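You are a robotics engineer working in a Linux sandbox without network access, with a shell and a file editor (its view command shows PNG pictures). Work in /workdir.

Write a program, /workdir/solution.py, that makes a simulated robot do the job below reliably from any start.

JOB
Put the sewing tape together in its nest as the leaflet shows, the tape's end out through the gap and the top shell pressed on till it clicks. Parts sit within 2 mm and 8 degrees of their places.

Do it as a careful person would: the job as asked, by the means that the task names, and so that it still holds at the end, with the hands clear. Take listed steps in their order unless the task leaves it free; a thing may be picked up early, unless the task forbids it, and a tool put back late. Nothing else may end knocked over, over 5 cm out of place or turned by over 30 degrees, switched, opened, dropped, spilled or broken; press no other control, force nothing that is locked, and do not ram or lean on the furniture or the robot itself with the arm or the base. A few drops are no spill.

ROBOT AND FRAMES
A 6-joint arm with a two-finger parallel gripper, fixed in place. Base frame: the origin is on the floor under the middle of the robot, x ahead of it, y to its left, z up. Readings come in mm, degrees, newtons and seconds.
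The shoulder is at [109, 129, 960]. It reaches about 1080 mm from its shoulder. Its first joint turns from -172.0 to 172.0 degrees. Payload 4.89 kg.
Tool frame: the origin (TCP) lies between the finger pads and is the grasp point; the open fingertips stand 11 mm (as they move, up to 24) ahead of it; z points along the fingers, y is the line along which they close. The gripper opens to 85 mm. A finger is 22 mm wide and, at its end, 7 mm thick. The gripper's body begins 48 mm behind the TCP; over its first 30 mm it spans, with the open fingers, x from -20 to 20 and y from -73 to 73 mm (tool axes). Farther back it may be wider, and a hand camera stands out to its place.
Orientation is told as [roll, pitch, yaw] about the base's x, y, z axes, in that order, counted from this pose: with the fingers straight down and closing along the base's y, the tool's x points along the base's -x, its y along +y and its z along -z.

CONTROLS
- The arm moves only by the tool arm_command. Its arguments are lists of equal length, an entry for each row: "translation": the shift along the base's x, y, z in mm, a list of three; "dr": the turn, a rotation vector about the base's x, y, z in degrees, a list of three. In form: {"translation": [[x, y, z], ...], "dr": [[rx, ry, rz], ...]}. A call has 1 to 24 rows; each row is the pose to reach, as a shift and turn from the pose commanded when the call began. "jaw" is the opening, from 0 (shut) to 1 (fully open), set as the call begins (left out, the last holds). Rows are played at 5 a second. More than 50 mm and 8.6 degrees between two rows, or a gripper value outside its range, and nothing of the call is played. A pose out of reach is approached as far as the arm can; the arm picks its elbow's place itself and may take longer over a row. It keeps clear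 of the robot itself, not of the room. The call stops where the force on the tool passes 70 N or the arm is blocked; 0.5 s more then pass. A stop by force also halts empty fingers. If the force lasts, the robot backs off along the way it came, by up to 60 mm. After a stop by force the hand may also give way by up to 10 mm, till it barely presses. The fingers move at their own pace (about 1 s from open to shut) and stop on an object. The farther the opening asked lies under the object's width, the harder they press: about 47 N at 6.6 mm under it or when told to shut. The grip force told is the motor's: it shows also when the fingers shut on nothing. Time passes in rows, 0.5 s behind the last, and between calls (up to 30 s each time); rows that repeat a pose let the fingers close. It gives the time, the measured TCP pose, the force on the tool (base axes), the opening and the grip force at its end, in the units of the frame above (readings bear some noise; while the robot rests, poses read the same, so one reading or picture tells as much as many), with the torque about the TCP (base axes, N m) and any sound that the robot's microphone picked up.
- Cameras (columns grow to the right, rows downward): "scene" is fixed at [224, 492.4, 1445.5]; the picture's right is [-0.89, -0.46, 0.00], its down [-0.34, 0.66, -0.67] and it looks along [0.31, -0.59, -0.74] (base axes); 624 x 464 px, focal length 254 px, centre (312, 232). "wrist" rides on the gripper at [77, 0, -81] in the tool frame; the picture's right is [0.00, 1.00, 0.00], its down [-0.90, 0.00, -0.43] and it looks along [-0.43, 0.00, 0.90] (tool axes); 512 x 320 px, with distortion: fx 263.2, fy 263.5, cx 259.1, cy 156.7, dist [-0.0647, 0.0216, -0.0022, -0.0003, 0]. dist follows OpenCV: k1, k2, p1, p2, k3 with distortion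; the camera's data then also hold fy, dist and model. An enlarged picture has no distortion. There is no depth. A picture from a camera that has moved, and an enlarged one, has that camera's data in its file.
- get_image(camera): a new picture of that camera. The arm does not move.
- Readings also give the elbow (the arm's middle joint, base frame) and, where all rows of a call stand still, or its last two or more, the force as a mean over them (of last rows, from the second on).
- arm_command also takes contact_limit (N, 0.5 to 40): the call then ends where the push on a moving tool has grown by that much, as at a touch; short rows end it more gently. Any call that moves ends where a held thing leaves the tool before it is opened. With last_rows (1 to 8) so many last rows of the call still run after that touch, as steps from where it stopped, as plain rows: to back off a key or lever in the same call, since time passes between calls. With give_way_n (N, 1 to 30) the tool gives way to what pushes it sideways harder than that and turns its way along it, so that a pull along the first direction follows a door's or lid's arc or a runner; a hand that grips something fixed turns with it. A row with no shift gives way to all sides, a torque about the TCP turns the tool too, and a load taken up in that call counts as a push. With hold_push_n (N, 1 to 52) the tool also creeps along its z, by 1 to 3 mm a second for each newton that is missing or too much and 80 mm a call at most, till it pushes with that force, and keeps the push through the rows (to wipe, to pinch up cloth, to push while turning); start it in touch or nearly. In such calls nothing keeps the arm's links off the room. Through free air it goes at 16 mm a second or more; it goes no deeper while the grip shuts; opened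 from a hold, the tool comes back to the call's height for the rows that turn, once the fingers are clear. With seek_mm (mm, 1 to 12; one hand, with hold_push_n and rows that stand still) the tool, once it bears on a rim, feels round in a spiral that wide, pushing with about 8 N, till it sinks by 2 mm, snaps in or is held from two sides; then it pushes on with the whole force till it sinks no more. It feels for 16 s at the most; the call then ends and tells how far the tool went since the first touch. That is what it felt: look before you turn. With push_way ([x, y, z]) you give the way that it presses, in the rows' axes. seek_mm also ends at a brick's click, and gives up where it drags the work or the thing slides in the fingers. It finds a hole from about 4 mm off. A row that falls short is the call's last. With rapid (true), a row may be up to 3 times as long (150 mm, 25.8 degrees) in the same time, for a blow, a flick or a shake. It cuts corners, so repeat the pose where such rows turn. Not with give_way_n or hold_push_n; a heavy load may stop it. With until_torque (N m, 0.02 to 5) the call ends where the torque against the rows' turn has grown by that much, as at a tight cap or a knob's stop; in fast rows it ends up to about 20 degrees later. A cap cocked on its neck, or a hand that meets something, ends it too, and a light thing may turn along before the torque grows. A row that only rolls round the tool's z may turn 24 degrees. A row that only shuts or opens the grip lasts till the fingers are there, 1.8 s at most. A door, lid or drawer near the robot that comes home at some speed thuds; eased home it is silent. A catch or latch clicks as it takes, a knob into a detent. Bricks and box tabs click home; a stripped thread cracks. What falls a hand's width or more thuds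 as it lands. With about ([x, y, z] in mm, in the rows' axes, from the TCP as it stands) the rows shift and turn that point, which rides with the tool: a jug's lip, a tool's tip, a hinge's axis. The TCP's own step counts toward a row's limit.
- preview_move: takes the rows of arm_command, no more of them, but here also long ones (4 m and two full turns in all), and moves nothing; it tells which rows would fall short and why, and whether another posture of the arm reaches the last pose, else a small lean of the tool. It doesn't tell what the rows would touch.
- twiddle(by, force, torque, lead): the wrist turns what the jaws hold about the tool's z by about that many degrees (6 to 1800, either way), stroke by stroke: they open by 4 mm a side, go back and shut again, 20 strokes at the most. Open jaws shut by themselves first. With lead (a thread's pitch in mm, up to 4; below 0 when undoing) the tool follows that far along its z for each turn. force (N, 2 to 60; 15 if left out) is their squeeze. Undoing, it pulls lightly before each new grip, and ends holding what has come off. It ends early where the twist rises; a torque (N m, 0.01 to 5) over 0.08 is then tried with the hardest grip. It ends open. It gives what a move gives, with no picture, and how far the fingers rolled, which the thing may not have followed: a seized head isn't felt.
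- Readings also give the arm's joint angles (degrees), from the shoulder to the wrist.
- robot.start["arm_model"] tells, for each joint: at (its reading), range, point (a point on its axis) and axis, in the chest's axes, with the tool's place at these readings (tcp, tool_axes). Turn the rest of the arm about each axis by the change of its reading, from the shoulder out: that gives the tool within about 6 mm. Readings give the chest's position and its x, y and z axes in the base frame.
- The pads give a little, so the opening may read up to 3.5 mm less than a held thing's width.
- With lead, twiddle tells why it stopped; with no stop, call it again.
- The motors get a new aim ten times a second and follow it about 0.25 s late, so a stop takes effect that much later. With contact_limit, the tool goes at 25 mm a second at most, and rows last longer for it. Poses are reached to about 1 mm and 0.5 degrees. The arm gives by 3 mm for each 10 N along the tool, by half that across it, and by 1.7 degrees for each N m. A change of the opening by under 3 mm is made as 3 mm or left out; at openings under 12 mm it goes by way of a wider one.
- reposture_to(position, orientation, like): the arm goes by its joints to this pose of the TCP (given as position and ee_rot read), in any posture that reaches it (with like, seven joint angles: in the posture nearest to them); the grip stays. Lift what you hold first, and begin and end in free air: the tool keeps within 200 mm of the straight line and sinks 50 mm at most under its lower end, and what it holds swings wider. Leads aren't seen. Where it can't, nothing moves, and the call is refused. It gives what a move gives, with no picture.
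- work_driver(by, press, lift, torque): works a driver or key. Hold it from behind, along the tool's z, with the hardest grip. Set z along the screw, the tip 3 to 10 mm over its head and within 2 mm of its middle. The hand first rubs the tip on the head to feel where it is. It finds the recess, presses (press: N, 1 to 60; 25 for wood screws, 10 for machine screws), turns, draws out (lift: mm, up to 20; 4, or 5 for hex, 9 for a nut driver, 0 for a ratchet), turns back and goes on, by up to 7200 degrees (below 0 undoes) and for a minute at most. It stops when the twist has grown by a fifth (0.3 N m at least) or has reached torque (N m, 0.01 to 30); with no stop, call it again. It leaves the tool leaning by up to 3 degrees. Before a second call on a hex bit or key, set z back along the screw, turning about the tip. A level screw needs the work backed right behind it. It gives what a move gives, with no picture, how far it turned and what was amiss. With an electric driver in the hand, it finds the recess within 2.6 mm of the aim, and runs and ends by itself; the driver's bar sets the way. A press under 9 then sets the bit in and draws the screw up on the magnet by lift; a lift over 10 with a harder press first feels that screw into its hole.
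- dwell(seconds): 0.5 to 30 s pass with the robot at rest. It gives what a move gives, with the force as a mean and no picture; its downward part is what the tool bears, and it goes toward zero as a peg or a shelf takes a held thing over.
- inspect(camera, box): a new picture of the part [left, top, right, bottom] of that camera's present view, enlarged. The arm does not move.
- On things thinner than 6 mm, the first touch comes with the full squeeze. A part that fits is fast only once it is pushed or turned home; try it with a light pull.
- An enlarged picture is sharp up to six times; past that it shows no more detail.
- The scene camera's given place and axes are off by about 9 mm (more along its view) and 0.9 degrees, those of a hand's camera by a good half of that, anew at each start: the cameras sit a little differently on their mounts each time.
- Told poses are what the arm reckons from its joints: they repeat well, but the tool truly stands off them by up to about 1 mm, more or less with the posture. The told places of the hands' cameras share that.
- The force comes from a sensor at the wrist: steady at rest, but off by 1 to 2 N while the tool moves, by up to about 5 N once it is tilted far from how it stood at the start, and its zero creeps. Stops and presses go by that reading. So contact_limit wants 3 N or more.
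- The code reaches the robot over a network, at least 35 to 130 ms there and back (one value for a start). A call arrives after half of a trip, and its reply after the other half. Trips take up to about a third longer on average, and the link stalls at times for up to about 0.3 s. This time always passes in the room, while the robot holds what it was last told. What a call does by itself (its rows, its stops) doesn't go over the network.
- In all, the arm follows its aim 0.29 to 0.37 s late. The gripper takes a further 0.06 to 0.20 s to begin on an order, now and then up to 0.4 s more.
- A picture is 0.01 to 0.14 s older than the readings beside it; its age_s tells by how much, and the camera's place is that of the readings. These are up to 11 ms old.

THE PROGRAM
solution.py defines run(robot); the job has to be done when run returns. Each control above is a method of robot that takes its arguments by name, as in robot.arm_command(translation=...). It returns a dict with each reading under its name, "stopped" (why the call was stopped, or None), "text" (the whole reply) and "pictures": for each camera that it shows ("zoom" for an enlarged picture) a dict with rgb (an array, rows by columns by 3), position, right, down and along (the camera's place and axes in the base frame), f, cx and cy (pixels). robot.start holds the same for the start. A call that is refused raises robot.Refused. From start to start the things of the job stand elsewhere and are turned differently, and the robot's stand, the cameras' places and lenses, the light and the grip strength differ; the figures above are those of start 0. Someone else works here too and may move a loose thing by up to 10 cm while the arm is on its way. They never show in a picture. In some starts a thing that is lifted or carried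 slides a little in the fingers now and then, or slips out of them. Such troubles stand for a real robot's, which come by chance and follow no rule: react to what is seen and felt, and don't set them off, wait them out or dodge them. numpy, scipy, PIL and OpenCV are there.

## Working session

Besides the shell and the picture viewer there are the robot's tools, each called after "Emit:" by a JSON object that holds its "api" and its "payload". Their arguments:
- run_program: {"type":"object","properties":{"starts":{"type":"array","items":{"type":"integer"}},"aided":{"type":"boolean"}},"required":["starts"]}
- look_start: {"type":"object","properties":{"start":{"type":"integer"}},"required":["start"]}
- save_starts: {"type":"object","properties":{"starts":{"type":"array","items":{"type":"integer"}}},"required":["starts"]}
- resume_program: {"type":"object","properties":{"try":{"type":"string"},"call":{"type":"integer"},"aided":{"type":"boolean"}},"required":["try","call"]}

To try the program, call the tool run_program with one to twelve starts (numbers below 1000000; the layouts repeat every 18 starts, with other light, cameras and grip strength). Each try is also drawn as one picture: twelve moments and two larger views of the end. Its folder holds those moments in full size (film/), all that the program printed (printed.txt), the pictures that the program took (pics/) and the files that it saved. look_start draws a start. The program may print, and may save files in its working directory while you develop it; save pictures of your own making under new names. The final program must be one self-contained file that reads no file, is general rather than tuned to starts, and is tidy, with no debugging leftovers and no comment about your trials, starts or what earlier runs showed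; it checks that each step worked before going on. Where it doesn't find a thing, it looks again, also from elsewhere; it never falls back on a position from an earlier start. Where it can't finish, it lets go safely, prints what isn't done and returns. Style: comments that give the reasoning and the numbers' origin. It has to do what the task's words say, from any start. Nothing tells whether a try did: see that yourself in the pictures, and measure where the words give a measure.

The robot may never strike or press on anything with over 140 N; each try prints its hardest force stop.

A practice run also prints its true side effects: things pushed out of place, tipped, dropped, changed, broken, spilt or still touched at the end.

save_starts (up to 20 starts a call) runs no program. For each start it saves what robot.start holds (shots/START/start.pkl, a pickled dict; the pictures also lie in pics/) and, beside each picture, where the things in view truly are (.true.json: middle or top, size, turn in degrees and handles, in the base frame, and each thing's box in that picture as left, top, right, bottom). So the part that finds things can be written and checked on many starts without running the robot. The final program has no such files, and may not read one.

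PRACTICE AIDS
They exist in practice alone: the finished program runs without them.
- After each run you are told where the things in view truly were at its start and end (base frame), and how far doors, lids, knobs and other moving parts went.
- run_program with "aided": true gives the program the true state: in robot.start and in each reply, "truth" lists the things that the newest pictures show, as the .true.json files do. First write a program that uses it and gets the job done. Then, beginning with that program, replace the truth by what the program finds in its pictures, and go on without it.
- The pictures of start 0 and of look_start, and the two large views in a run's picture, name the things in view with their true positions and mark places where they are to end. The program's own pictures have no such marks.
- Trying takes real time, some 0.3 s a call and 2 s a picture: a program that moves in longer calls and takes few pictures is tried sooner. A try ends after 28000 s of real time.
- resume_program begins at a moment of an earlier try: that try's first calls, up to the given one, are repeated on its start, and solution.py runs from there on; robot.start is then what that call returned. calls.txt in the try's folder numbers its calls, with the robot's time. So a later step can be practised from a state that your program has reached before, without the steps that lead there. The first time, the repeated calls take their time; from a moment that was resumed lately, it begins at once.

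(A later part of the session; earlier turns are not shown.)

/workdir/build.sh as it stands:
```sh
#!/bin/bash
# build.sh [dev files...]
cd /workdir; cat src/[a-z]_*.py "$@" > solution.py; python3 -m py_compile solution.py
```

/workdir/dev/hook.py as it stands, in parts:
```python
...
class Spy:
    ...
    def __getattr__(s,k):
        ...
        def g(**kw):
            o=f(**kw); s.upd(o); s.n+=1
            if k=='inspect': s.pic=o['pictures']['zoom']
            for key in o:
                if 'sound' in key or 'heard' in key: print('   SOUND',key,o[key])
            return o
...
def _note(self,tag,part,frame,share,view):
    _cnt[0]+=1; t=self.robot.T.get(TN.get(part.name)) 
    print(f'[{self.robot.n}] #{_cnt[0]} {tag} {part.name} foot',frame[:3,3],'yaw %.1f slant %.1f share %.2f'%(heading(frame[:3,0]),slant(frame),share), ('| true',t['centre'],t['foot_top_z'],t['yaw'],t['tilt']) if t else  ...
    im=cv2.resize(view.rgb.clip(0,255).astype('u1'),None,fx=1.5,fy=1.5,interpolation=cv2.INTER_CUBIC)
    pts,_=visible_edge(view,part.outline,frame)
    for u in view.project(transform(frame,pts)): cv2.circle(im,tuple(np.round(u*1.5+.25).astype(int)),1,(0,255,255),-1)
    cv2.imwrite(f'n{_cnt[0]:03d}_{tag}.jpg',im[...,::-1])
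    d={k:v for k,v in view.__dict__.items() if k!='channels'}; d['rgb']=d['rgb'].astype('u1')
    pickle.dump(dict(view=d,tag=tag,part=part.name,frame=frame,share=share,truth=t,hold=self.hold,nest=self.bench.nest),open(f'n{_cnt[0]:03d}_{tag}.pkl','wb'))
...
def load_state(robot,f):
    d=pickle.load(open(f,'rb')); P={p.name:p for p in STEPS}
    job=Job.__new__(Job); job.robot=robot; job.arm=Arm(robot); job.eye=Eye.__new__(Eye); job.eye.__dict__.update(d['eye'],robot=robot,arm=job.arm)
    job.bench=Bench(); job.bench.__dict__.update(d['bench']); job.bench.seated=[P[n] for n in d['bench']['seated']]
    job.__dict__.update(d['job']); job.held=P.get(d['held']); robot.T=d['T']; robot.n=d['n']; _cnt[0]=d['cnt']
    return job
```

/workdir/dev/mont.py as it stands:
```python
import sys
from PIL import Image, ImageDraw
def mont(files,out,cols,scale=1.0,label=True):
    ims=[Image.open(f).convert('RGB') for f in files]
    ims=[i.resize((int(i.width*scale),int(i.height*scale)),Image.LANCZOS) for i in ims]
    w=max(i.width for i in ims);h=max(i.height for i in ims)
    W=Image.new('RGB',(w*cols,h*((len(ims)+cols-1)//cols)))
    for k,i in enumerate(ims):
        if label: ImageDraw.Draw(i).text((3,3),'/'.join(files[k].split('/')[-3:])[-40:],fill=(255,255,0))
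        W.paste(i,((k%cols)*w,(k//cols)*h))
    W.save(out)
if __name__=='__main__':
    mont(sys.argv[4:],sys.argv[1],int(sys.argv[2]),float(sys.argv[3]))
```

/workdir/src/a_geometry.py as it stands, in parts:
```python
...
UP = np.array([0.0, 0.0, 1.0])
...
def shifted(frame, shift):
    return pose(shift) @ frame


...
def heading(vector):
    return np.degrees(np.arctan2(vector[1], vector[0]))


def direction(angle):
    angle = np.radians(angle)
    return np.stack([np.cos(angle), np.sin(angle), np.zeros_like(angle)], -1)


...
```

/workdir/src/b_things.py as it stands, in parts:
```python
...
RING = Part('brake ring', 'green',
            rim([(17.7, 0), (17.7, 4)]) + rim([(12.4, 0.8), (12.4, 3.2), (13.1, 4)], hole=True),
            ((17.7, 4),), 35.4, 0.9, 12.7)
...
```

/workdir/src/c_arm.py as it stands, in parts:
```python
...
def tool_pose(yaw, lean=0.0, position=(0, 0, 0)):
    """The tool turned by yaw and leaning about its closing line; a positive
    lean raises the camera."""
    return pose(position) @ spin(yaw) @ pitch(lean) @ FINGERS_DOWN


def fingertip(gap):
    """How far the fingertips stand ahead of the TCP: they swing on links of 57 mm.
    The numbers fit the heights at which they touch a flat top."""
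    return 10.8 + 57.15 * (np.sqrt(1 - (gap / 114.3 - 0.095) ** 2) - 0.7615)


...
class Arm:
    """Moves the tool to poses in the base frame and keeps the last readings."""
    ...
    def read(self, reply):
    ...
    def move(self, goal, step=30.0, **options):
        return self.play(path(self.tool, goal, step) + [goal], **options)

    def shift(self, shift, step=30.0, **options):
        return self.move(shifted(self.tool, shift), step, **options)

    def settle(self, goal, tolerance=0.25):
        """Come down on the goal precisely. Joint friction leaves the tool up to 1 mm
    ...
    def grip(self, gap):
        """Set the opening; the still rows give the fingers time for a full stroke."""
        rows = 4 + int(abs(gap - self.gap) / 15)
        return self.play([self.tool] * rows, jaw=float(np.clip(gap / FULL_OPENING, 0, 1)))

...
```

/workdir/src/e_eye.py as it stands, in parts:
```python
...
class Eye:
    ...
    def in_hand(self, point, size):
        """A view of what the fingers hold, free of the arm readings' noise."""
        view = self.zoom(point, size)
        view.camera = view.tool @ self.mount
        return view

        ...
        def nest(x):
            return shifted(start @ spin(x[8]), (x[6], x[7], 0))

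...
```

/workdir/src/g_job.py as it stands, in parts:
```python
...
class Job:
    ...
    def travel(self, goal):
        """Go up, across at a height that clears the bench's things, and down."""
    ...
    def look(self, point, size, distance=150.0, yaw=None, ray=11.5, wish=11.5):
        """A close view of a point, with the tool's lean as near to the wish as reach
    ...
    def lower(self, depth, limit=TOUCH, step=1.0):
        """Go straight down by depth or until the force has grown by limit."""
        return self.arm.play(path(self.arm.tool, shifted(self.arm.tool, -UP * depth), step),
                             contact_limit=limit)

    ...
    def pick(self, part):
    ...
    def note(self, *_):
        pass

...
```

```bash
cd /workdir; f(){ cut -c1-170 $1 | sed "s/('| true',/T/" | grep -v "from here\|axis lower\|state"; }; echo S1; f runs/013_start1/printed.txt | grep -B9 -A1 TROUBLE;  f runs/013_start1/printed.txt | sed -n '/sight button spring/,/sight top/p'; echo S14;  f runs/013_start14/printed.txt | grep -B7 -A1 TROUBLE; f runs/013_start14/printed.txt | sed -n '/sight rewind/,/sight top/p'; echo S17; f runs/013_start17/printed.txt | grep -B4 "TROUBLE brake"; grep -h -i "click\|sound" runs/013*/printed.txt | head
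```

```text
S1
nest [710.49 169.51 742.4 ] -90.0588218915079 err [ 0.93 -0.71  1.97] [ 0.26 -0.17 -0.11]
truth {'name': 'lower tape shell', 'centre': [660.0, 48.0, 740.0], 'size': [54.0, 62.0, 21.0], 'yaw': -105.0, 'tilt': 0, 'foot_top_z': [730.0, 751.0]}
truth {'name': 'spring drum', 'centre': [610.0, 148.0, 734.0], 'size': [19.0, 20.0, 8.0], 'yaw': 63.0, 'tilt': 0, 'foot_top_z': [730.0, 738.0]}
truth {'name': 'tape spool', 'centre': [525.0, 178.0, 737.0], 'size': [45.0, 61.0, 14.0], 'yaw': -96.0, 'tilt': 0, 'foot_top_z': [730.0, 744.0]}
truth {'name': 'brake ring', 'centre': [897.0, 128.0, 751.0], 'size': [35.0, 36.0, 4.0], 'yaw': 34.0, 'tilt': 0, 'foot_top_z': [749.0, 753.0]}
truth {'name': 'button spring', 'centre': [642.0, 230.0, 733.0], 'size': [8.0, 9.0, 7.0], 'yaw': -96.0, 'tilt': 0, 'foot_top_z': [730.0, 737.0]}
truth {'name': 'rewind button', 'centre': [515.0, 108.0, 735.0], 'size': [19.0, 20.0, 9.0], 'yaw': 54.0, 'tilt': 0, 'foot_top_z': [730.0, 739.0]}
truth {'name': 'top tape shell', 'centre': [611.0, 285.0, 738.0], 'size': [54.0, 54.0, 16.0], 'yaw': -80.0, 'tilt': 0, 'foot_top_z': [730.0, 746.0]}
[35] #1 sight lower shell foot [649.14  51.04 730.  ] yaw 165.0 slant 0.0 share 0.00 T [621.0, -19.0, 740.0], [730.0, 751.0], -90.0, 0)
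TROUBLE lower shell the lower shell is not where it was
truth {'name': 'lower tape shell', 'centre': [621.0, -19.0, 740.0], 'size': [54.0, 62.0, 21.0], 'yaw': -90.0, 'tilt': 0, 'foot_top_z': [730.0, 751.0]}
--
[135]   push [0.02 0.05 0.89] [0.  0.2 2.8]
[136]   push [0.02 0.05 0.79] [-0.6 -0.2  5.2]
[138] #20 hold spool foot [710.27 169.61 745.28] yaw -90.1 slant 0.7 share 0.50 T [710.0, 162.0, 751.0], [743.0, 760.0], 0.0, 2)
[138]   hold change [-0.12  0.01 -0.08] [ 0.37 -0.17  0.  ]
[143] #21 sight spool foot [710.51 169.14 746.7 ] yaw -90.1 slant 0.5 share 0.92 T [710.0, 162.0, 751.0], [744.0, 758.0], 0.0, 0)
[143]   placed [0.37 0.01 4.3 ] [-0.14 -0.46 -0.31]
[147] #22 sight brake ring foot [897.67 127.28 750.82] yaw -56.0 slant 0.1 share 0.98 T [897.0, 128.0, 751.0], [749.0, 753.0], 34.0, 0)
[150] #23 second brake ring foot [897.69 127.24 750.17] yaw -56.0 slant 0.9 share 0.59 T [897.0, 128.0, 751.0], [749.0, 753.0], 34.0, 0)
[154]   gripped 31.4 0.1 [ 0.2 -0.1  1.2]
TROUBLE brake ring the fingers did not close on the brake ring
truth {'name': 'brake ring', 'centre': [898.0, 128.0, 751.0], 'size': [35.0, 36.0, 4.0], 'yaw': 33.0, 'tilt': 0, 'foot_top_z': [749.0, 753.0]}
[202] #31 sight button spring foot [642.6  229.74 735.46] yaw 174.0 slant 0.0 share 0.74 T [642.0, 230.0, 733.0], [730.0, 737.0], -96.0, 0)
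[205] #32 second button spring foot [642.85 229.87 730.65] yaw 174.0 slant 0.8 share 0.54 T [642.0, 230.0, 733.0], [730.0, 737.0], -96.0, 0)
[217]   gripped 8.2 31.3 [0.5 0.  0. ]
[218]   lifted 8.2 31.2 [ 0.  -0.4 -0.4]
[220] #33 hold button spring foot [642.34 229.12 755.24] yaw 173.9 slant 0.8 share 0.72 T [642.0, 230.0, 758.0], [755.0, 762.0], -95.0, 0)
[220]   hold change [0.44 0.07 0.02] [ 0.01 -0.01 -0.  ]
[223] #34 hold button spring foot [710.84 169.79 774.52] yaw 120.1 slant 0.3 share 0.72 T [711.0, 171.0, 777.0], [774.0, 781.0], -149.0, 1)
[223]   hold change [ 0.   -0.01  0.03] [ 0.01 -0.01 -0.  ]
[226]   above [-0.13  0.01  7.65]
[227]   seated [0.17 0.31 0.05] [0.1 0.4 0.8] True
[229] #36 hold button spring foot [710.61 169.02 758.4 ] yaw 119.8 slant 0.2 share 0.82 T [710.0, 171.0, 761.0], [758.0, 765.0], -149.0, 1)
[229]   hold change [0.91 0.1  0.05] [-0.   -0.01 -0.  ]
[230]   push [0.17 0.31 0.05] [-0.5 -0.2  2.7]
[231]   push [0.27 0.31 0.05] [-1.1  0.   4.9]
[232]   push [0.27 0.31 0.05] [-1.2  0.2  7.2]
[234] #37 hold button spring foot [710.67 169.23 758.45] yaw 119.8 slant 0.2 share 0.47 T [711.0, 171.0, 761.0], [758.0, 765.0], -149.0, 1)
[234]   hold change [ 0.7   0.19 -0.  ] [ 0.   -0.02 -0.  ]
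[239] #38 sight button spring foot [710.79 170.12 759.62] yaw 119.9 slant 0.2 share 0.71 T [711.0, 171.0, 761.0], [758.0, 765.0], -149.0, 0)
[239]   placed [-0.62  0.25 17.22] [  -0.   -0. -150.]
[243] #39 sight rewind button foot [515.86 107.37 730.6 ] yaw -36.0 slant 0.2 share 0.94 T [515.0, 108.0, 735.0], [730.0, 739.0], 54.0, 0)
[246] #40 second rewind button foot [515.83 107.38 730.23] yaw -36.0 slant 0.4 share 0.64 T [515.0, 108.0, 735.0], [730.0, 739.0], 54.0, 0)
[255]   gripped 13.9 20.2 [-0.1  0.   0.8]
[256]   lifted 13.9 19.2 [ 0.4  0.2 -0.3]
[258] #41 hold rewind button foot [515.46 107.74 754.43] yaw -36.0 slant 1.2 share 0.86 T [515.0, 108.0, 759.0], [754.0, 764.0], 54.0, 1)
[258]   hold change [-0.17  0.06  0.11] [ 0.12 -0.46 -0.  ]
[261] #42 hold rewind button foot [710.9  169.49 775.45] yaw -30.1 slant 0.5 share 0.84 T [711.0, 169.0, 780.0], [775.0, 785.0], 60.0, 3)
[261]   hold change [0.03 0.03 0.08] [0.25 0.01 0.  ]
[269]   above [-0.2   0.81  7.83]
[270]   seated [-0.3   0.71  4.93] [0.6 0.2 1.7] True
[272] #44 hold rewind button foot [710.39 168.28 765.3 ] yaw -30.1 slant 0.0 share 0.91 T [710.0, 168.0, 770.0], [765.0, 775.0], 61.0, 3)
[272]   hold change [ 1.98 -0.01  0.06] [0.23 0.04 0.  ]
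[273]   push [-0.3   0.71  4.73] [0.1 0.  2.8]
[274]   push [-0.2   0.71  4.63] [0.1 0.1 4.9]
[275]   push [0.   0.71 4.43] [-0.4  0.   7. ]
[277] #45 hold rewind button foot [710.81 168.28 764.8 ] yaw -30.1 slant 0.1 share 0.95 T [711.0, 168.0, 769.0], [764.0, 774.0], 61.0, 3)
[277]   hold change [1.98 0.02 0.07] [ 0.22 -0.05  0.  ]
[282] #46 sight rewind button foot [711.08 168.62 769.34] yaw -30.1 slant 0.5 share 0.63 T [711.0, 169.0, 765.0], [760.0, 769.0], 62.0, 0)
[282]   placed [ 0.87  0.5  26.94] [-0.12 -0.52 60.  ]
[286] #47 sight top shell foot [611.64 284.68 730.35] yaw -170.0 slant 0.1 share 1.00 T [611.0, 285.0, 738.0], [730.0, 746.0], -80.0, 0)
S14
[98]   placed [-0.67 -0.01  0.65] [  -0.    0. -100.]
[102] #14 sight spool foot [588.66 267.33 730.78] yaw -99.0 slant 0.2 share 0.93 T [587.0, 259.0, 737.0], [730.0, 744.0], -9.0, 0)
[105] #15 second spool foot [588.84 267.44 730.04] yaw -99.1 slant 0.8 share 0.59 T [587.0, 259.0, 737.0], [730.0, 744.0], -9.0, 0)
[109]   gripped 44.8 18.3 [-0.1  0.2  0.3]
[110]   lifted 44.8 18.0 [-0.4  0.5 -1.1]
[112] #16 hold spool foot [589.05 267.53 755.61] yaw -99.1 slant 0.4 share 0.88 T [587.0, 259.0, 762.0], [755.0, 769.0], -9.0, 0)
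[112]   hold change [ 0.1   0.08 -0.46] [ 0.34 -0.46 -0.  ]
TROUBLE spool the spool cannot be seated as it is held
truth {'name': 'tape spool', 'centre': [589.0, 206.0, 870.0], 'size': [45.0, 61.0, 14.0], 'yaw': -9.0, 'tilt': 11, 'foot_top_z': [857.0, 883.0]}
   SOUND heard thud
[119] #17 sight spool foot [600.08 210.15 857.81] yaw -99.0 slant 0.0 share 0.11 T [484.0, 286.0, 737.0], [730.0, 744.0], -105.0, 0)
TROUBLE spool the spool is not where it was
truth {'name': 'tape spool', 'centre': [484.0, 286.0, 737.0], 'size': [45.0, 61.0, 14.0], 'yaw': -105.0, 'tilt': 0, 'foot_top_z': [730.0, 744.0]}
[247] #40 sight rewind button foot [569.24   6.93 730.22] yaw 7.0 slant 0.1 share 0.92 T [568.0, 6.0, 735.0], [730.0, 739.0], 97.0, 0)
[250] #41 second rewind button foot [569.19   6.94 730.28] yaw 7.0 slant 0.2 share 0.42 T [568.0, 6.0, 735.0], [730.0, 739.0], 97.0, 0)
[254]   gripped 14.0 18.1 [-0.5 -0.6  0.7]
[255]   lifted 14.0 17.6 [-0.3  0.3 -0.8]
[257] #42 hold rewind button foot [569.26   6.94 754.57] yaw 7.0 slant 0.7 share 0.83 T [568.0, 6.0, 759.0], [754.0, 764.0], 97.0, 0)
[257]   hold change [-0.19 -0.03  0.11] [-0.01 -0.52 -0.  ]
[260] #43 hold rewind button foot [710.62 172.18 775.76] yaw 10.3 slant 1.0 share 0.88 T [710.0, 171.0, 780.0], [776.0, 785.0], 101.0, 1)
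[260]   hold change [-0.05  0.02  0.11] [ 0.01 -0.13 -0.  ]
[268]   above [ 0.13 -1.01  6.57]
[269]   seated [ 0.33 -0.11 -0.43] [0.7 0.  2.7] False
[271] #45 hold rewind button foot [710.76 171.83 759.97] yaw 10.8 slant 0.7 share 0.98 T [710.0, 170.0, 764.0], [760.0, 769.0], 101.0, 1)
[271]   hold change [-0.06  0.02  0.1 ] [ 0.04 -0.17  0.  ]
[272]   push [ 0.03 -0.21 -0.43] [0.9 0.5 3.7]
[273]   push [ 0.53 -0.21 -0.63] [0.5 0.6 5.6]
[275] #46 hold rewind button foot [711.   171.65 759.77] yaw 10.8 slant 0.8 share 0.96 T [710.0, 170.0, 764.0], [759.0, 769.0], 101.0, 1)
[275]   hold change [-0.05  0.03  0.1 ] [ 0.03 -0.18  0.  ]
[280] #47 sight rewind button foot [710.86 170.77 767.82] yaw 10.4 slant 0.4 share 0.65 T [710.0, 170.0, 765.0], [760.0, 769.0], 101.0, 0)
[280]   placed [ 0.15  0.57 25.32] [ -0.23  -0.39 100.  ]
[284] #48 sight top shell foot [669.16 275.04 730.  ] yaw -67.0 slant 0.0 share 0.97 T [669.0, 274.0, 738.0], [730.0, 746.0], 23.0, 0)
S17
[135]   placed [0.78 0.11 4.58] [-0.28 -0.46 -0.11]
[139] #21 sight brake ring foot [918.52 156.9  749.93] yaw -105.0 slant 0.1 share 0.91 T [918.0, 157.0, 751.0], [749.0, 753.0], -15.0, 0)
[142] #22 second brake ring foot [918.55 156.93 749.52] yaw -105.0 slant 0.5 share 0.56 T [918.0, 157.0, 751.0], [749.0, 753.0], -15.0, 0)
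[147]   gripped 31.2 0.7 [-0.5  0.   5.9]
TROUBLE brake ring the fingers did not close on the brake ring
   SOUND heard thud
```

```bash
cd /workdir; python3 dev/mont.py /tmp/m.png 4 0.5 runs/013_start1/n049* runs/013_start1/n05[023]*.jpg  runs/013_start14/n05[0134]*.jpg runs/013_start14/n04[1-7]*.jpg runs/013_start16/n02[89]*.jpg runs/013_start14/n03[5-9]*.jpg 2>&1 | tail -1; ls runs/013_start1/n049*
```

```text
PIL.UnidentifiedImageError: cannot identify image file 'runs/013_start1/n049_hold.pkl'
runs/013_start1/n049_hold.jpg
runs/013_start1/n049_hold.pkl
```

```bash
cd /workdir; python3 dev/mont.py /tmp/m.png 4 0.5 runs/013_start1/n049*.jpg runs/013_start1/n05[023]*.jpg  runs/013_start14/n05[0134]*.jpg runs/013_start1/n03[134678]*.jpg runs/013_start16/n02[89]*.jpg runs/013_start1/n04[02456]*.jpg runs/013_start14/n04[157]*.jpg 2>&1 | tail -1; grep -h SOUND runs/013*/printed.txt | sort | uniq -c; grep -B2 -A1 "SOUND" runs/013_start17/printed.txt | cut -c1-150
```

```text
      1    SOUND heard thud
```

View /tmp/m.png

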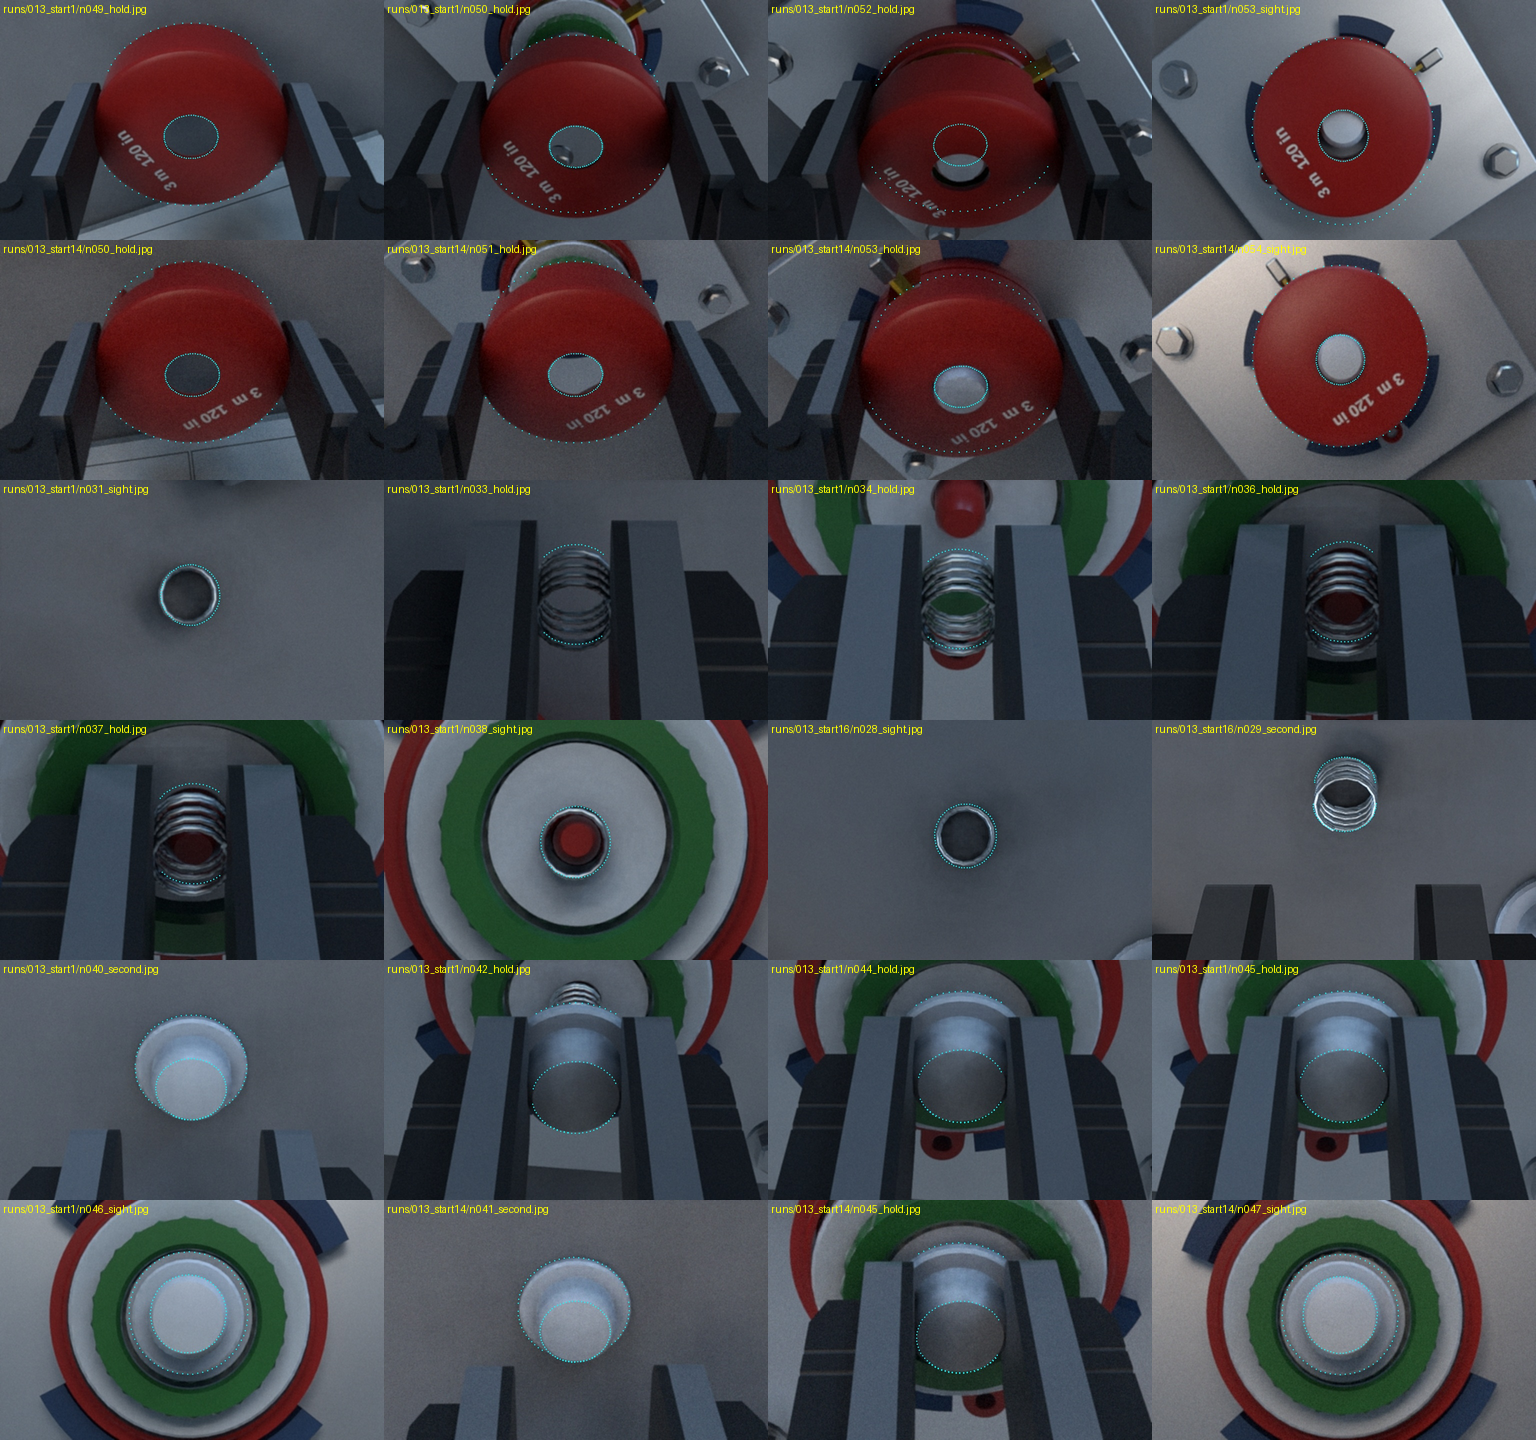

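```bash
cd /workdir && python3 - <<'E'
s=open('dev/hook.py').read()
s=s.replace('''            if k=='inspect': s.pic''','''            if 'position' in o:
                extra={a:b for a,b in kw.items() if a not in('translation','dr')}
                open('log.txt','a').write(f"{s.n} t={o['time']} {k} rows={len(kw.get('dr',[]))} {extra} -> {o['position']} {o['ee_rot']} F={o['ft_force']} gap={o['finger_gap']} g={o['finger_force']} {(o['stopped'] or '')[:70]} {o.get('heard','')}\\n")
            if k=='inspect': s.pic''')
open('dev/hook.py','w').write(s)
E
cat > dev/probe2.py <<'E'
def run(robot):
    robot=Spy(robot); job=load_state(robot,'/workdir/runs/013_start14/state_294.pkl'); arm=job.arm; b=job.bench; job.held=None
    arm.grip(24)
    top=b.axis[:3,3]+UP*(23+fingertip(24))
    job.travel(tool_pose(90,0,top+UP*8)); arm.settle(tool_pose(90,0,top+UP*8))
    job.lower(12,3); print(arm.tool[:3,3]-top,arm.force,arm.gap)
    base=arm.tool.copy()
    for k in range(22):
        robot.arm_command(translation=[[0,0,-.5],[0,0,-1]]+[[0,0,-1]]*2,dr=[[0,0,0]]*4); o=robot.dwell(seconds=.5); arm.read(o)
        print(k,arm.tool[:3,3]-top,arm.force,arm.gap,o['ft_torque'])
        if arm.force[2]>55: break
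    arm.shift(UP*30,3)
    print(job.look(b.nest[:3,3]+UP*10,70,150,-90,32,-12) and robot.T['top tape shell'],robot.T['rewind button'])
    print(job.look(b.nest[:3,3]+UP*10,70,150,90,32,-12) and 0)
E
./build.sh dev/hook.py dev/probe2.py; ls runs/013_start14/state*; tail -12 runs/013_start14/calls.txt | head -3; sed -n 140,150p runs/013_start17/calls.txt
```

```text
runs/013_start14/state_112.pkl
runs/013_start14/state_115.pkl
runs/013_start14/state_122.pkl
runs/013_start14/state_146.pkl
runs/013_start14/state_163.pkl
runs/013_start14/state_182.pkl
runs/013_start14/state_200.pkl
runs/013_start14/state_219.pkl
runs/013_start14/state_243.pkl
runs/013_start14/state_257.pkl
runs/013_start14/state_280.pkl
runs/013_start14/state_294.pkl
runs/013_start14/state_31.pkl
runs/013_start14/state_46.pkl
runs/013_start14/state_63.pkl
runs/013_start14/state_81.pkl
runs/013_start14/state_98.pkl
323 461.3 s inspect
324 463.6 s arm_command
325 465.7 s arm_command
140 214.8 s arm_command
141 215.9 s dwell
142 216.0 s inspect
143 217.2 s arm_command
144 219.0 s arm_command
145 220.7 s arm_command
146 221.9 s arm_command
147 223.8 s arm_command
148 226.2 s arm_command
149 228.5 s arm_command
150 229.6 s dwell
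```

Emit:
{"api": "resume_program", "payload": {"try": "013_start14", "call": 328, "aided": true}}

```text
start 14: the program ran to its end; ended at 560 s after 62 calls; force stops 0; side effects: none; picture: runs/014_start14/film.png
truly, at the start (base frame, mm): lower tape shell middle [701.0, 27.0, 740.0], turned 111.0 degrees; spring drum middle [569.0, 122.0, 734.0], turned -97.0 degrees; tape spool middle [587.0, 259.0, 737.0], turned -9.0 degrees; brake ring middle [919.0, 185.0, 751.0], turned 11.0 degrees; rewind button middle [568.0, 6.0, 735.0], turned 97.0 degrees; top tape shell middle [669.0, 274.0, 738.0], turned 23.0 degrees
truly, at the end (base frame, mm): lower tape shell middle [710.0, 173.0, 752.0], turned -1.0 degrees; tape spool middle [710.0, 162.0, 751.0], turned 2.0 degrees; rewind button middle [710.0, 170.0, 765.0], turned 102.0 degrees; top tape shell middle [710.0, 170.0, 757.0], turned 0.0 degrees; small parts board middle [900.0, 152.0, 741.0], turned 11.0 degrees; sewing tape leaflet middle [684.0, 431.0, 863.0], turned -1.0 degrees; press ram middle [1127.0, 227.0, 797.0], turned 0.0 degrees
[-0.35 -0.41  1.25] [ 0.1 -0.5  0.7] 24.0
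0 [-0.35 -0.41  1.15] [ 0.1 -0.6  2.4] 24.0 [0.07, 0.0, -0.01]
1 [-0.15 -0.41  1.05] [-0.1 -0.4  4.6] 24.0 [0.04, 0.0, -0.01]
2 [ 0.05 -0.41  1.05] [-1.  -0.5  7.2] 24.0 [0.04, 0.02, -0.01]
3 [ 0.05 -0.41  0.95] [-1.8 -0.6  9.6] 24.0 [0.04, 0.03, 0.0]
4 [ 0.15 -0.31  0.95] [-2.1 -0.4 11.5] 24.0 [0.01, 0.08, 0.0]
5 [ 0.15 -0.21  0.75] [-2.7 -0.7 13.6] 24.3 [0.04, 0.1, -0.01]
6 [ 0.25 -0.21  0.75] [-3.4 -0.8 15.8] 24.3 [0.05, 0.09, -0.02]
7 [ 0.05 -0.41  0.75] [-2.1  0.  17.5] 24.3 [0.03, 0.1, 0.0]
8 [ 0.35 -0.31  0.65] [-4.  -0.4 20.2] 24.8 [0.03, 0.15, -0.02]
9 [ 0.35 -0.31  0.65] [-4.  -0.5 20.1] 24.8 [0.04, 0.14, -0.01]
10 [ 0.25 -0.41  0.65] [-3.1 -0.2 22. ] 24.8 [0.05, 0.14, -0.01]
11 [ 0.25 -0.41  0.55] [-3.2  0.  24. ] 24.8 [0.06, 0.16, -0.01]
   SOUND heard snap
12 [ 0.65 -0.41 -0.35] [-2.7  0.7 23.3] 21.6 [0.01, 0.04, 0.01]
13 [ 0.85 -0.31 -0.45] [-4.1  0.9 25.5] 21.6 [0.02, 0.08, 0.05]
14 [ 0.95 -0.21 -0.45] [-4.9  0.8 27.8] 21.6 [0.01, 0.1, 0.07]
15 [ 0.95 -0.21 -0.45] [-5.7  0.6 30.3] 21.6 [0.0, 0.14, 0.08]
16 [ 0.95 -0.21 -0.55] [-6.3  0.4 32.2] 21.6 [0.01, 0.16, 0.09]
17 [ 1.15 -0.11 -0.85] [-7.2  0.2 34.4] 21.6 [0.02, 0.14, 0.09]
18 [ 1.15 -0.11 -0.85] [-7.6  0.3 36.7] 21.6 [-0.01, 0.19, 0.09]
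19 [ 1.25 -0.11 -0.95] [-7.9  0.4 38.8] 21.9 [-0.01, 0.24, 0.09]
20 [ 1.05 -0.21 -0.95] [-6.6  1.1 40.5] 21.6 [0.02, 0.19, 0.08]
21 [ 1.35 -0.11 -0.95] [-8.6  0.4 43. ] 21.9 [-0.01, 0.27, 0.09]
{'name': 'top tape shell', 'centre': [710.0, 170.0, 757.0], 'size': [54.0, 54.0, 16.0], 'yaw': 0.0, 'tilt': 0, 'foot_top_z': [749.0, 765.0]} {'name': 'rewind button', 'centre': [710.0, 170.0, 765.0], 'size': [19.0, 20.0, 9.0], 'yaw': 102.0, 'tilt': 0, 'foot_top_z': [760.0, 769.0]}
0
```

```bash
cd /workdir && cat > dev/probe3.py <<'E'
def run(robot):
    robot=Spy(robot); job=load_state(robot,'/workdir/runs/013_start17/state_135.pkl'); arm=job.arm; b=job.bench
    g=arm.grip
    def grip(gap):
        if gap<35:
            v=job.eye.in_hand(b.parts[RING.name][:3,3],50); job.note('pre',RING,b.parts[RING.name],0,v)
        g(gap)
        if gap<35:
            v=job.eye.in_hand(b.parts[RING.name][:3,3],50); job.note('post',RING,b.parts[RING.name],0,v)
    arm.grip=grip
    job.pick(RING)
E
./build.sh dev/hook.py dev/probe3.py
```

```text
(no output)
```

Emit:
{"api": "resume_program", "payload": {"try": "013_start17", "call": 135, "aided": true}}

```text
start 17: the program crashed; ended at 235 s after 20 calls; force stops 0; side effects: none; picture: runs/015_start17/film.png
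truly, at the start (base frame, mm): lower tape shell middle [646.0, 11.0, 740.0], turned -172.0 degrees; spring drum middle [964.0, 15.0, 734.0], turned 130.0 degrees; tape spool middle [792.0, 10.0, 737.0], turned 156.0 degrees; top tape shell middle [576.0, 180.0, 738.0], turned -138.0 degrees
truly, at the end (base frame, mm): lower tape shell middle [710.0, 123.0, 752.0], turned 0.0 degrees; tape spool middle [710.0, 112.0, 751.0], turned 0.0 degrees; brake ring middle [912.0, 153.0, 751.0], turned -18.0 degrees; rewind button middle [921.0, 251.0, 735.0], turned 108.0 degrees; top tape shell middle [576.0, 180.0, 738.0], turned -138.0 degrees; small parts board middle [887.0, 137.0, 741.0], turned -15.0 degrees; press ram middle [1127.0, 177.0, 797.0], turned 0.0 degrees; tooling rack middle [1155.0, 115.0, 752.0], turned 0.0 degrees; clamp knob middle [1183.0, 177.0, 763.0], turned 0.0 degrees; sewing tape leaflet middle [661.0, 408.0, 863.0], turned 9.0 degrees; die shoe middle [1260.0, 27.0, 735.0], turned 0.0 degrees
truly, parts that move: light switch rocker turns from -7 (shut) to 7 (open) degrees: 7 at the start, 7 to 7 on the way, 7 at the end
[139] #21 sight brake ring foot [918.7  156.92 749.99] yaw -105.0 slant 0.1 share 0.93 ('| true', [918.0, 157.0, 751.0], [749.0, 753.0], -15.0, 0)
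[142] #22 second brake ring foot [918.72 156.94 749.5 ] yaw -105.0 slant 0.4 share 0.51 ('| true', [918.0, 157.0, 751.0], [749.0, 753.0], -15.0, 0)
[151] #23 pre brake ring foot [918.72 156.94 749.5 ] yaw -105.0 slant 0.4 share 0.00 ('| true', [918.0, 157.0, 751.0], [749.0, 753.0], -15.0, 0)
[154] #24 post brake ring foot [918.72 156.94 749.5 ] yaw -105.0 slant 0.4 share 0.00 ('| true', [915.0, 156.0, 757.0], [744.0, 770.0], -19.0, 26)
[154]   gripped 30.7 0.7 [ 0.1 -0.2  0.7]
Traceback (most recent call last):
  File "solution.py", line 1009, in run
    job.pick(RING)
    ~~~~~~~~^^^^^^
  File "solution.py", line 869, in pick
    raise Trouble(f'the fingers did not close on the {part.name}')
<run_path>.Trouble: the fingers did not close on the brake ring
```

```bash
cd /workdir; cat runs/015_start17/log.txt | cut -c1-220; python3 dev/mont.py /tmp/m.png 2 0.9 runs/015_start17/n*.jpg
```

```text
136 t=208.8 arm_command rows=4 {'jaw': 0.48705882352941177} -> [737.2, 62.1, 809.4] [0.0, 11.7, -64.8] F=[-0.7, -0.1, -0.3] gap=41.1 g=0.1  
137 t=211.6 arm_command rows=10 {} -> [945.8, 100.1, 809.3] [0.0, 11.3, -64.8] F=[-0.3, -0.7, 0.3] gap=41.1 g=0.1  
138 t=212.7 dwell rows=0 {'seconds': 0.5} -> [945.9, 100.0, 809.4] [0.0, 11.3, -64.8] F=[-0.7, -0.3, 0.2] gap=41.1 g=0.2  
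140 t=214.6 arm_command rows=5 {} -> [918.9, 157.0, 800.4] [0.4, 0.1, -64.8] F=[-0.3, -0.4, -0.3] gap=41.1 g=0.2  
141 t=215.7 dwell rows=0 {'seconds': 0.5} -> [918.9, 157.1, 800.2] [0.4, 0.2, -64.8] F=[0.0, -0.3, -0.3] gap=41.1 g=0.1  
143 t=217.0 arm_command rows=2 {} -> [918.9, 157.1, 781.2] [0.0, -0.2, -65.3] F=[0.0, -0.5, -0.1] gap=41.1 g=0.0  
144 t=218.6 arm_command rows=4 {'contact_limit': 4.0} -> [918.1, 157.4, 773.9] [0.0, -0.2, -65.3] F=[0.2, -0.3, 0.1] gap=41.1 g=0.1  
145 t=219.7 arm_command rows=2 {} -> [919.1, 156.7, 772.8] [-0.3, 0.2, -64.7] F=[-0.5, 0.0, -0.4] gap=41.1 g=0.1  
146 t=221.4 arm_command rows=5 {} -> [918.3, 156.9, 774.0] [0.0, -0.2, -65.3] F=[0.2, -0.1, -0.3] gap=41.1 g=0.1  
147 t=224.1 arm_command rows=5 {} -> [918.3, 156.9, 773.1] [0.0, -0.2, -64.8] F=[0.1, 0.0, 0.4] gap=41.1 g=0.1  
148 t=226.7 arm_command rows=5 {} -> [919.3, 156.1, 774.1] [0.0, 0.4, -65.2] F=[-0.2, -0.5, 0.0] gap=41.1 g=0.1  
149 t=228.5 arm_command rows=5 {} -> [918.6, 157.2, 773.4] [0.4, 0.0, -64.7] F=[-0.2, 0.3, 0.1] gap=41.1 g=0.1  
150 t=229.6 dwell rows=0 {'seconds': 0.5} -> [918.6, 157.3, 773.5] [0.4, 0.0, -64.7] F=[-0.1, 0.3, -0.1] gap=41.1 g=0.0  
152 t=231.7 arm_command rows=4 {'jaw': 0.36941176470588233} -> [917.8, 156.7, 775.2] [-0.2, -0.2, -64.7] F=[-0.6, -0.8, 1.5] gap=30.7 g=0.4 stopped in row 3: the held thing left the tool; the commanded pose is  
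153 t=232.8 dwell rows=0 {'seconds': 0.5} -> [917.9, 156.8, 775.5] [-0.1, -0.2, -64.7] F=[0.1, -0.2, 0.7] gap=30.7 g=0.7  
155 t=234.6 arm_command rows=4 {'jaw': 0.48705882352941177} -> [917.8, 156.8, 774.5] [-0.1, -0.2, -64.7] F=[-0.3, 0.2, -0.3] gap=42.1 g=0.0  
```

View /tmp/m.png

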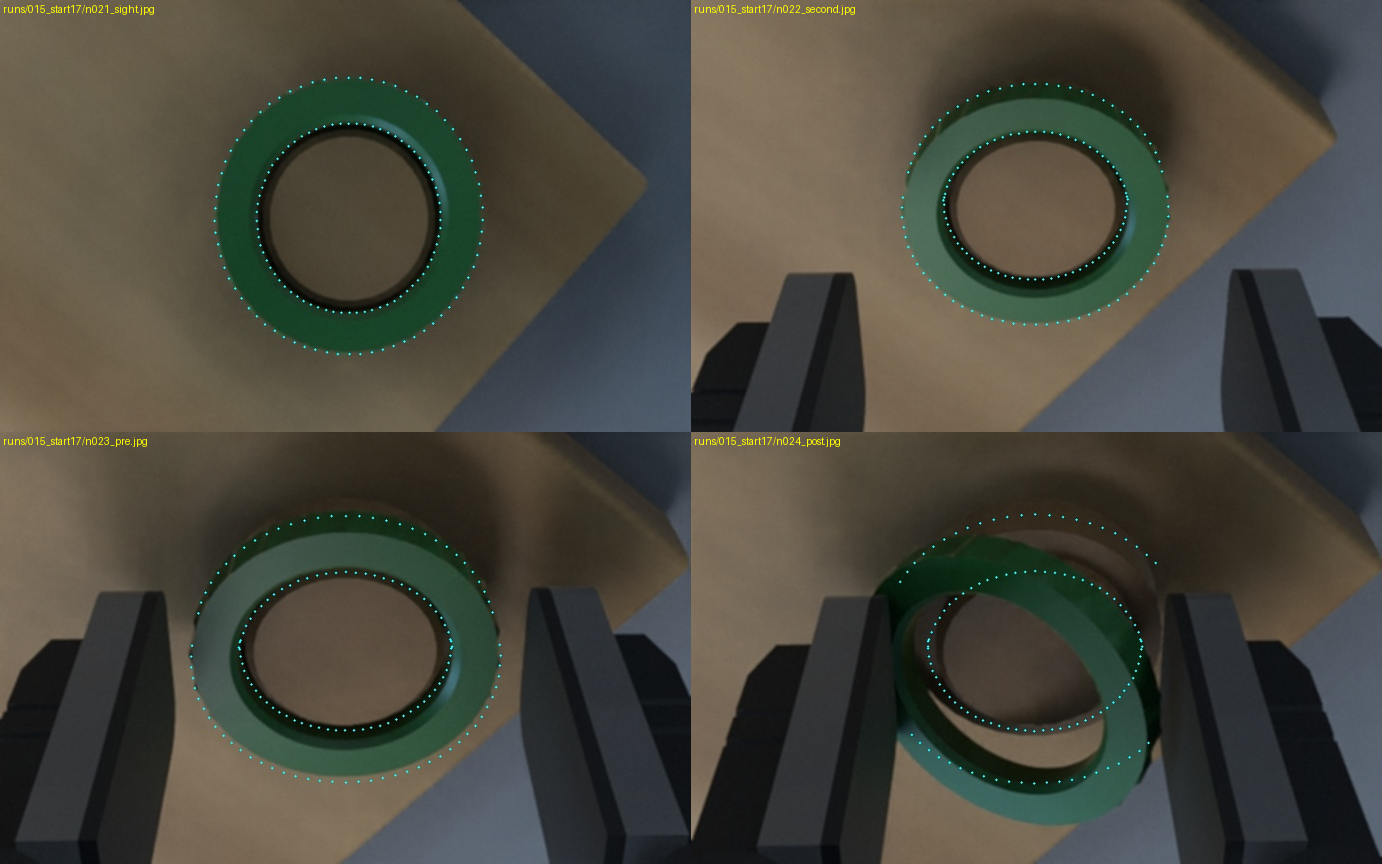

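```bash
cd /workdir && cat > dev/probe4.py <<'E'
def run(robot):
    robot=Spy(robot); arm=Arm(robot); rng=np.random.default_rng(0)
    def cmd(rows,**k): return arm.read(robot.arm_command(translation=[list(map(float,r)) for r in rows],dr=[[0,0,0]]*len(rows),**k))
    res={}
    for trial in range(6):
      for m in 'ABCD':
        goal=tool_pose(rng.uniform(-100,100),0,(rng.uniform(600,800),rng.uniform(0,100),830))
        arm.move(shifted(goal,UP*20)); arm.move(goal,5)
        E=[]
        for k in range(5):
            e=goal[:3,3]-arm.tool[:3,3]; E.append(np.hypot(*e[:2])); e[2]=0
            if k==4: break
            if m=='A': cmd([e,e])
            if m=='B': cmd([e*.6,e*.6])
            if m=='C':
                r=2.5*direction(heading(goal[:3,3])+90)+4*UP; cmd([e+r,e+r,e+r/2,e,e])
            if m=='D': cmd([e*.8-UP*1,e*.8-UP*2,e*.8-UP*2])
        for k in range(2):
            cmd([-UP*(i+1) for i in range(3)],contact_limit=4); E.append(np.hypot(*(goal[:2,3]-arm.tool[:2,3])))
        res.setdefault(m,[]).append(E)
    for m in res: print(m); print(np.array(res[m])); print('rms',np.sqrt((np.array(res[m])**2).mean(0)))
E
./build.sh dev/hook.py dev/probe4.py
```

```text
(no output)
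```

Emit:
{"api": "run_program", "payload": {"starts": [17], "aided": true}}

```text
start 17: the program ran to its end; ended at 303 s after 192 calls; force stops 0; side effects: none; picture: runs/016_start17/film.png
truly, at the start (base frame, mm): lower tape shell middle [646.0, 11.0, 740.0], turned -172.0 degrees; spring drum middle [964.0, 15.0, 734.0], turned 130.0 degrees; tape spool middle [792.0, 10.0, 737.0], turned 156.0 degrees; top tape shell middle [576.0, 180.0, 738.0], turned -138.0 degrees
truly, at the end (base frame, mm): lower tape shell middle [646.0, 11.0, 740.0], turned -172.0 degrees; spring drum middle [964.0, 15.0, 734.0], turned 130.0 degrees; tape spool middle [792.0, 10.0, 737.0], turned 156.0 degrees; top tape shell middle [576.0, 180.0, 738.0], turned -138.0 degrees; small parts board middle [887.0, 137.0, 741.0], turned -15.0 degrees; sewing tape leaflet middle [661.0, 408.0, 863.0], turned 9.0 degrees; press ram middle [1127.0, 177.0, 797.0], turned 0.0 degrees; tooling rack middle [1155.0, 115.0, 752.0], turned 0.0 degrees
A
[[0.67 0.59 0.63 1.04 0.46 0.28 0.06]
 [0.74 0.32 0.85 0.83 0.59 0.78 0.79]
 [0.32 0.29 0.61 0.61 0.48 0.46 0.29]
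 [0.5  0.93 0.94 0.64 0.54 0.54 0.81]
 [0.09 0.09 0.09 0.09 0.09 0.38 0.9 ]
 [0.92 0.49 0.98 0.97 0.56 0.34 0.48]]
rms [0.61 0.52 0.75 0.76 0.48 0.49 0.63]
B
[[0.71 0.71 0.41 0.37 0.41 0.58 0.63]
 [0.06 0.15 0.15 0.15 0.15 0.26 0.16]
 [0.49 0.7  0.2  0.3  0.2  0.61 0.47]
 [0.59 0.6  0.54 0.51 0.51 0.71 0.71]
 [1.04 0.48 0.43 0.42 0.42 0.2  0.11]
 [0.54 0.64 0.54 0.54 0.54 0.3  0.4 ]]
rms [0.64 0.58 0.41 0.4  0.4  0.49 0.47]
C
[[0.53 1.1  0.55 0.6  0.94 0.91 0.84]
 [0.34 0.37 0.8  0.36 0.74 0.53 0.58]
 [0.61 0.24 0.11 0.21 0.14 0.43 0.39]
 [0.44 0.56 0.36 0.51 0.88 0.7  0.79]
 [0.34 0.58 0.38 0.37 0.47 0.31 0.27]
 [0.3  0.52 0.71 0.52 0.52 0.81 0.52]]
rms [0.44 0.62 0.54 0.45 0.67 0.65 0.6 ]
D
[[0.24 0.24 0.24 0.33 0.57 0.43 0.49]
 [0.51 0.33 0.57 0.53 1.08 0.12 0.28]
 [0.43 0.33 0.33 0.49 0.74 0.33 0.62]
 [0.14 0.52 0.88 0.11 1.04 0.52 0.62]
 [0.38 0.56 0.34 0.43 0.23 0.47 0.1 ]
 [0.39 0.39 0.52 0.78 0.44 0.17 0.31]]
rms [0.37 0.41 0.52 0.49 0.75 0.37 0.45]
```

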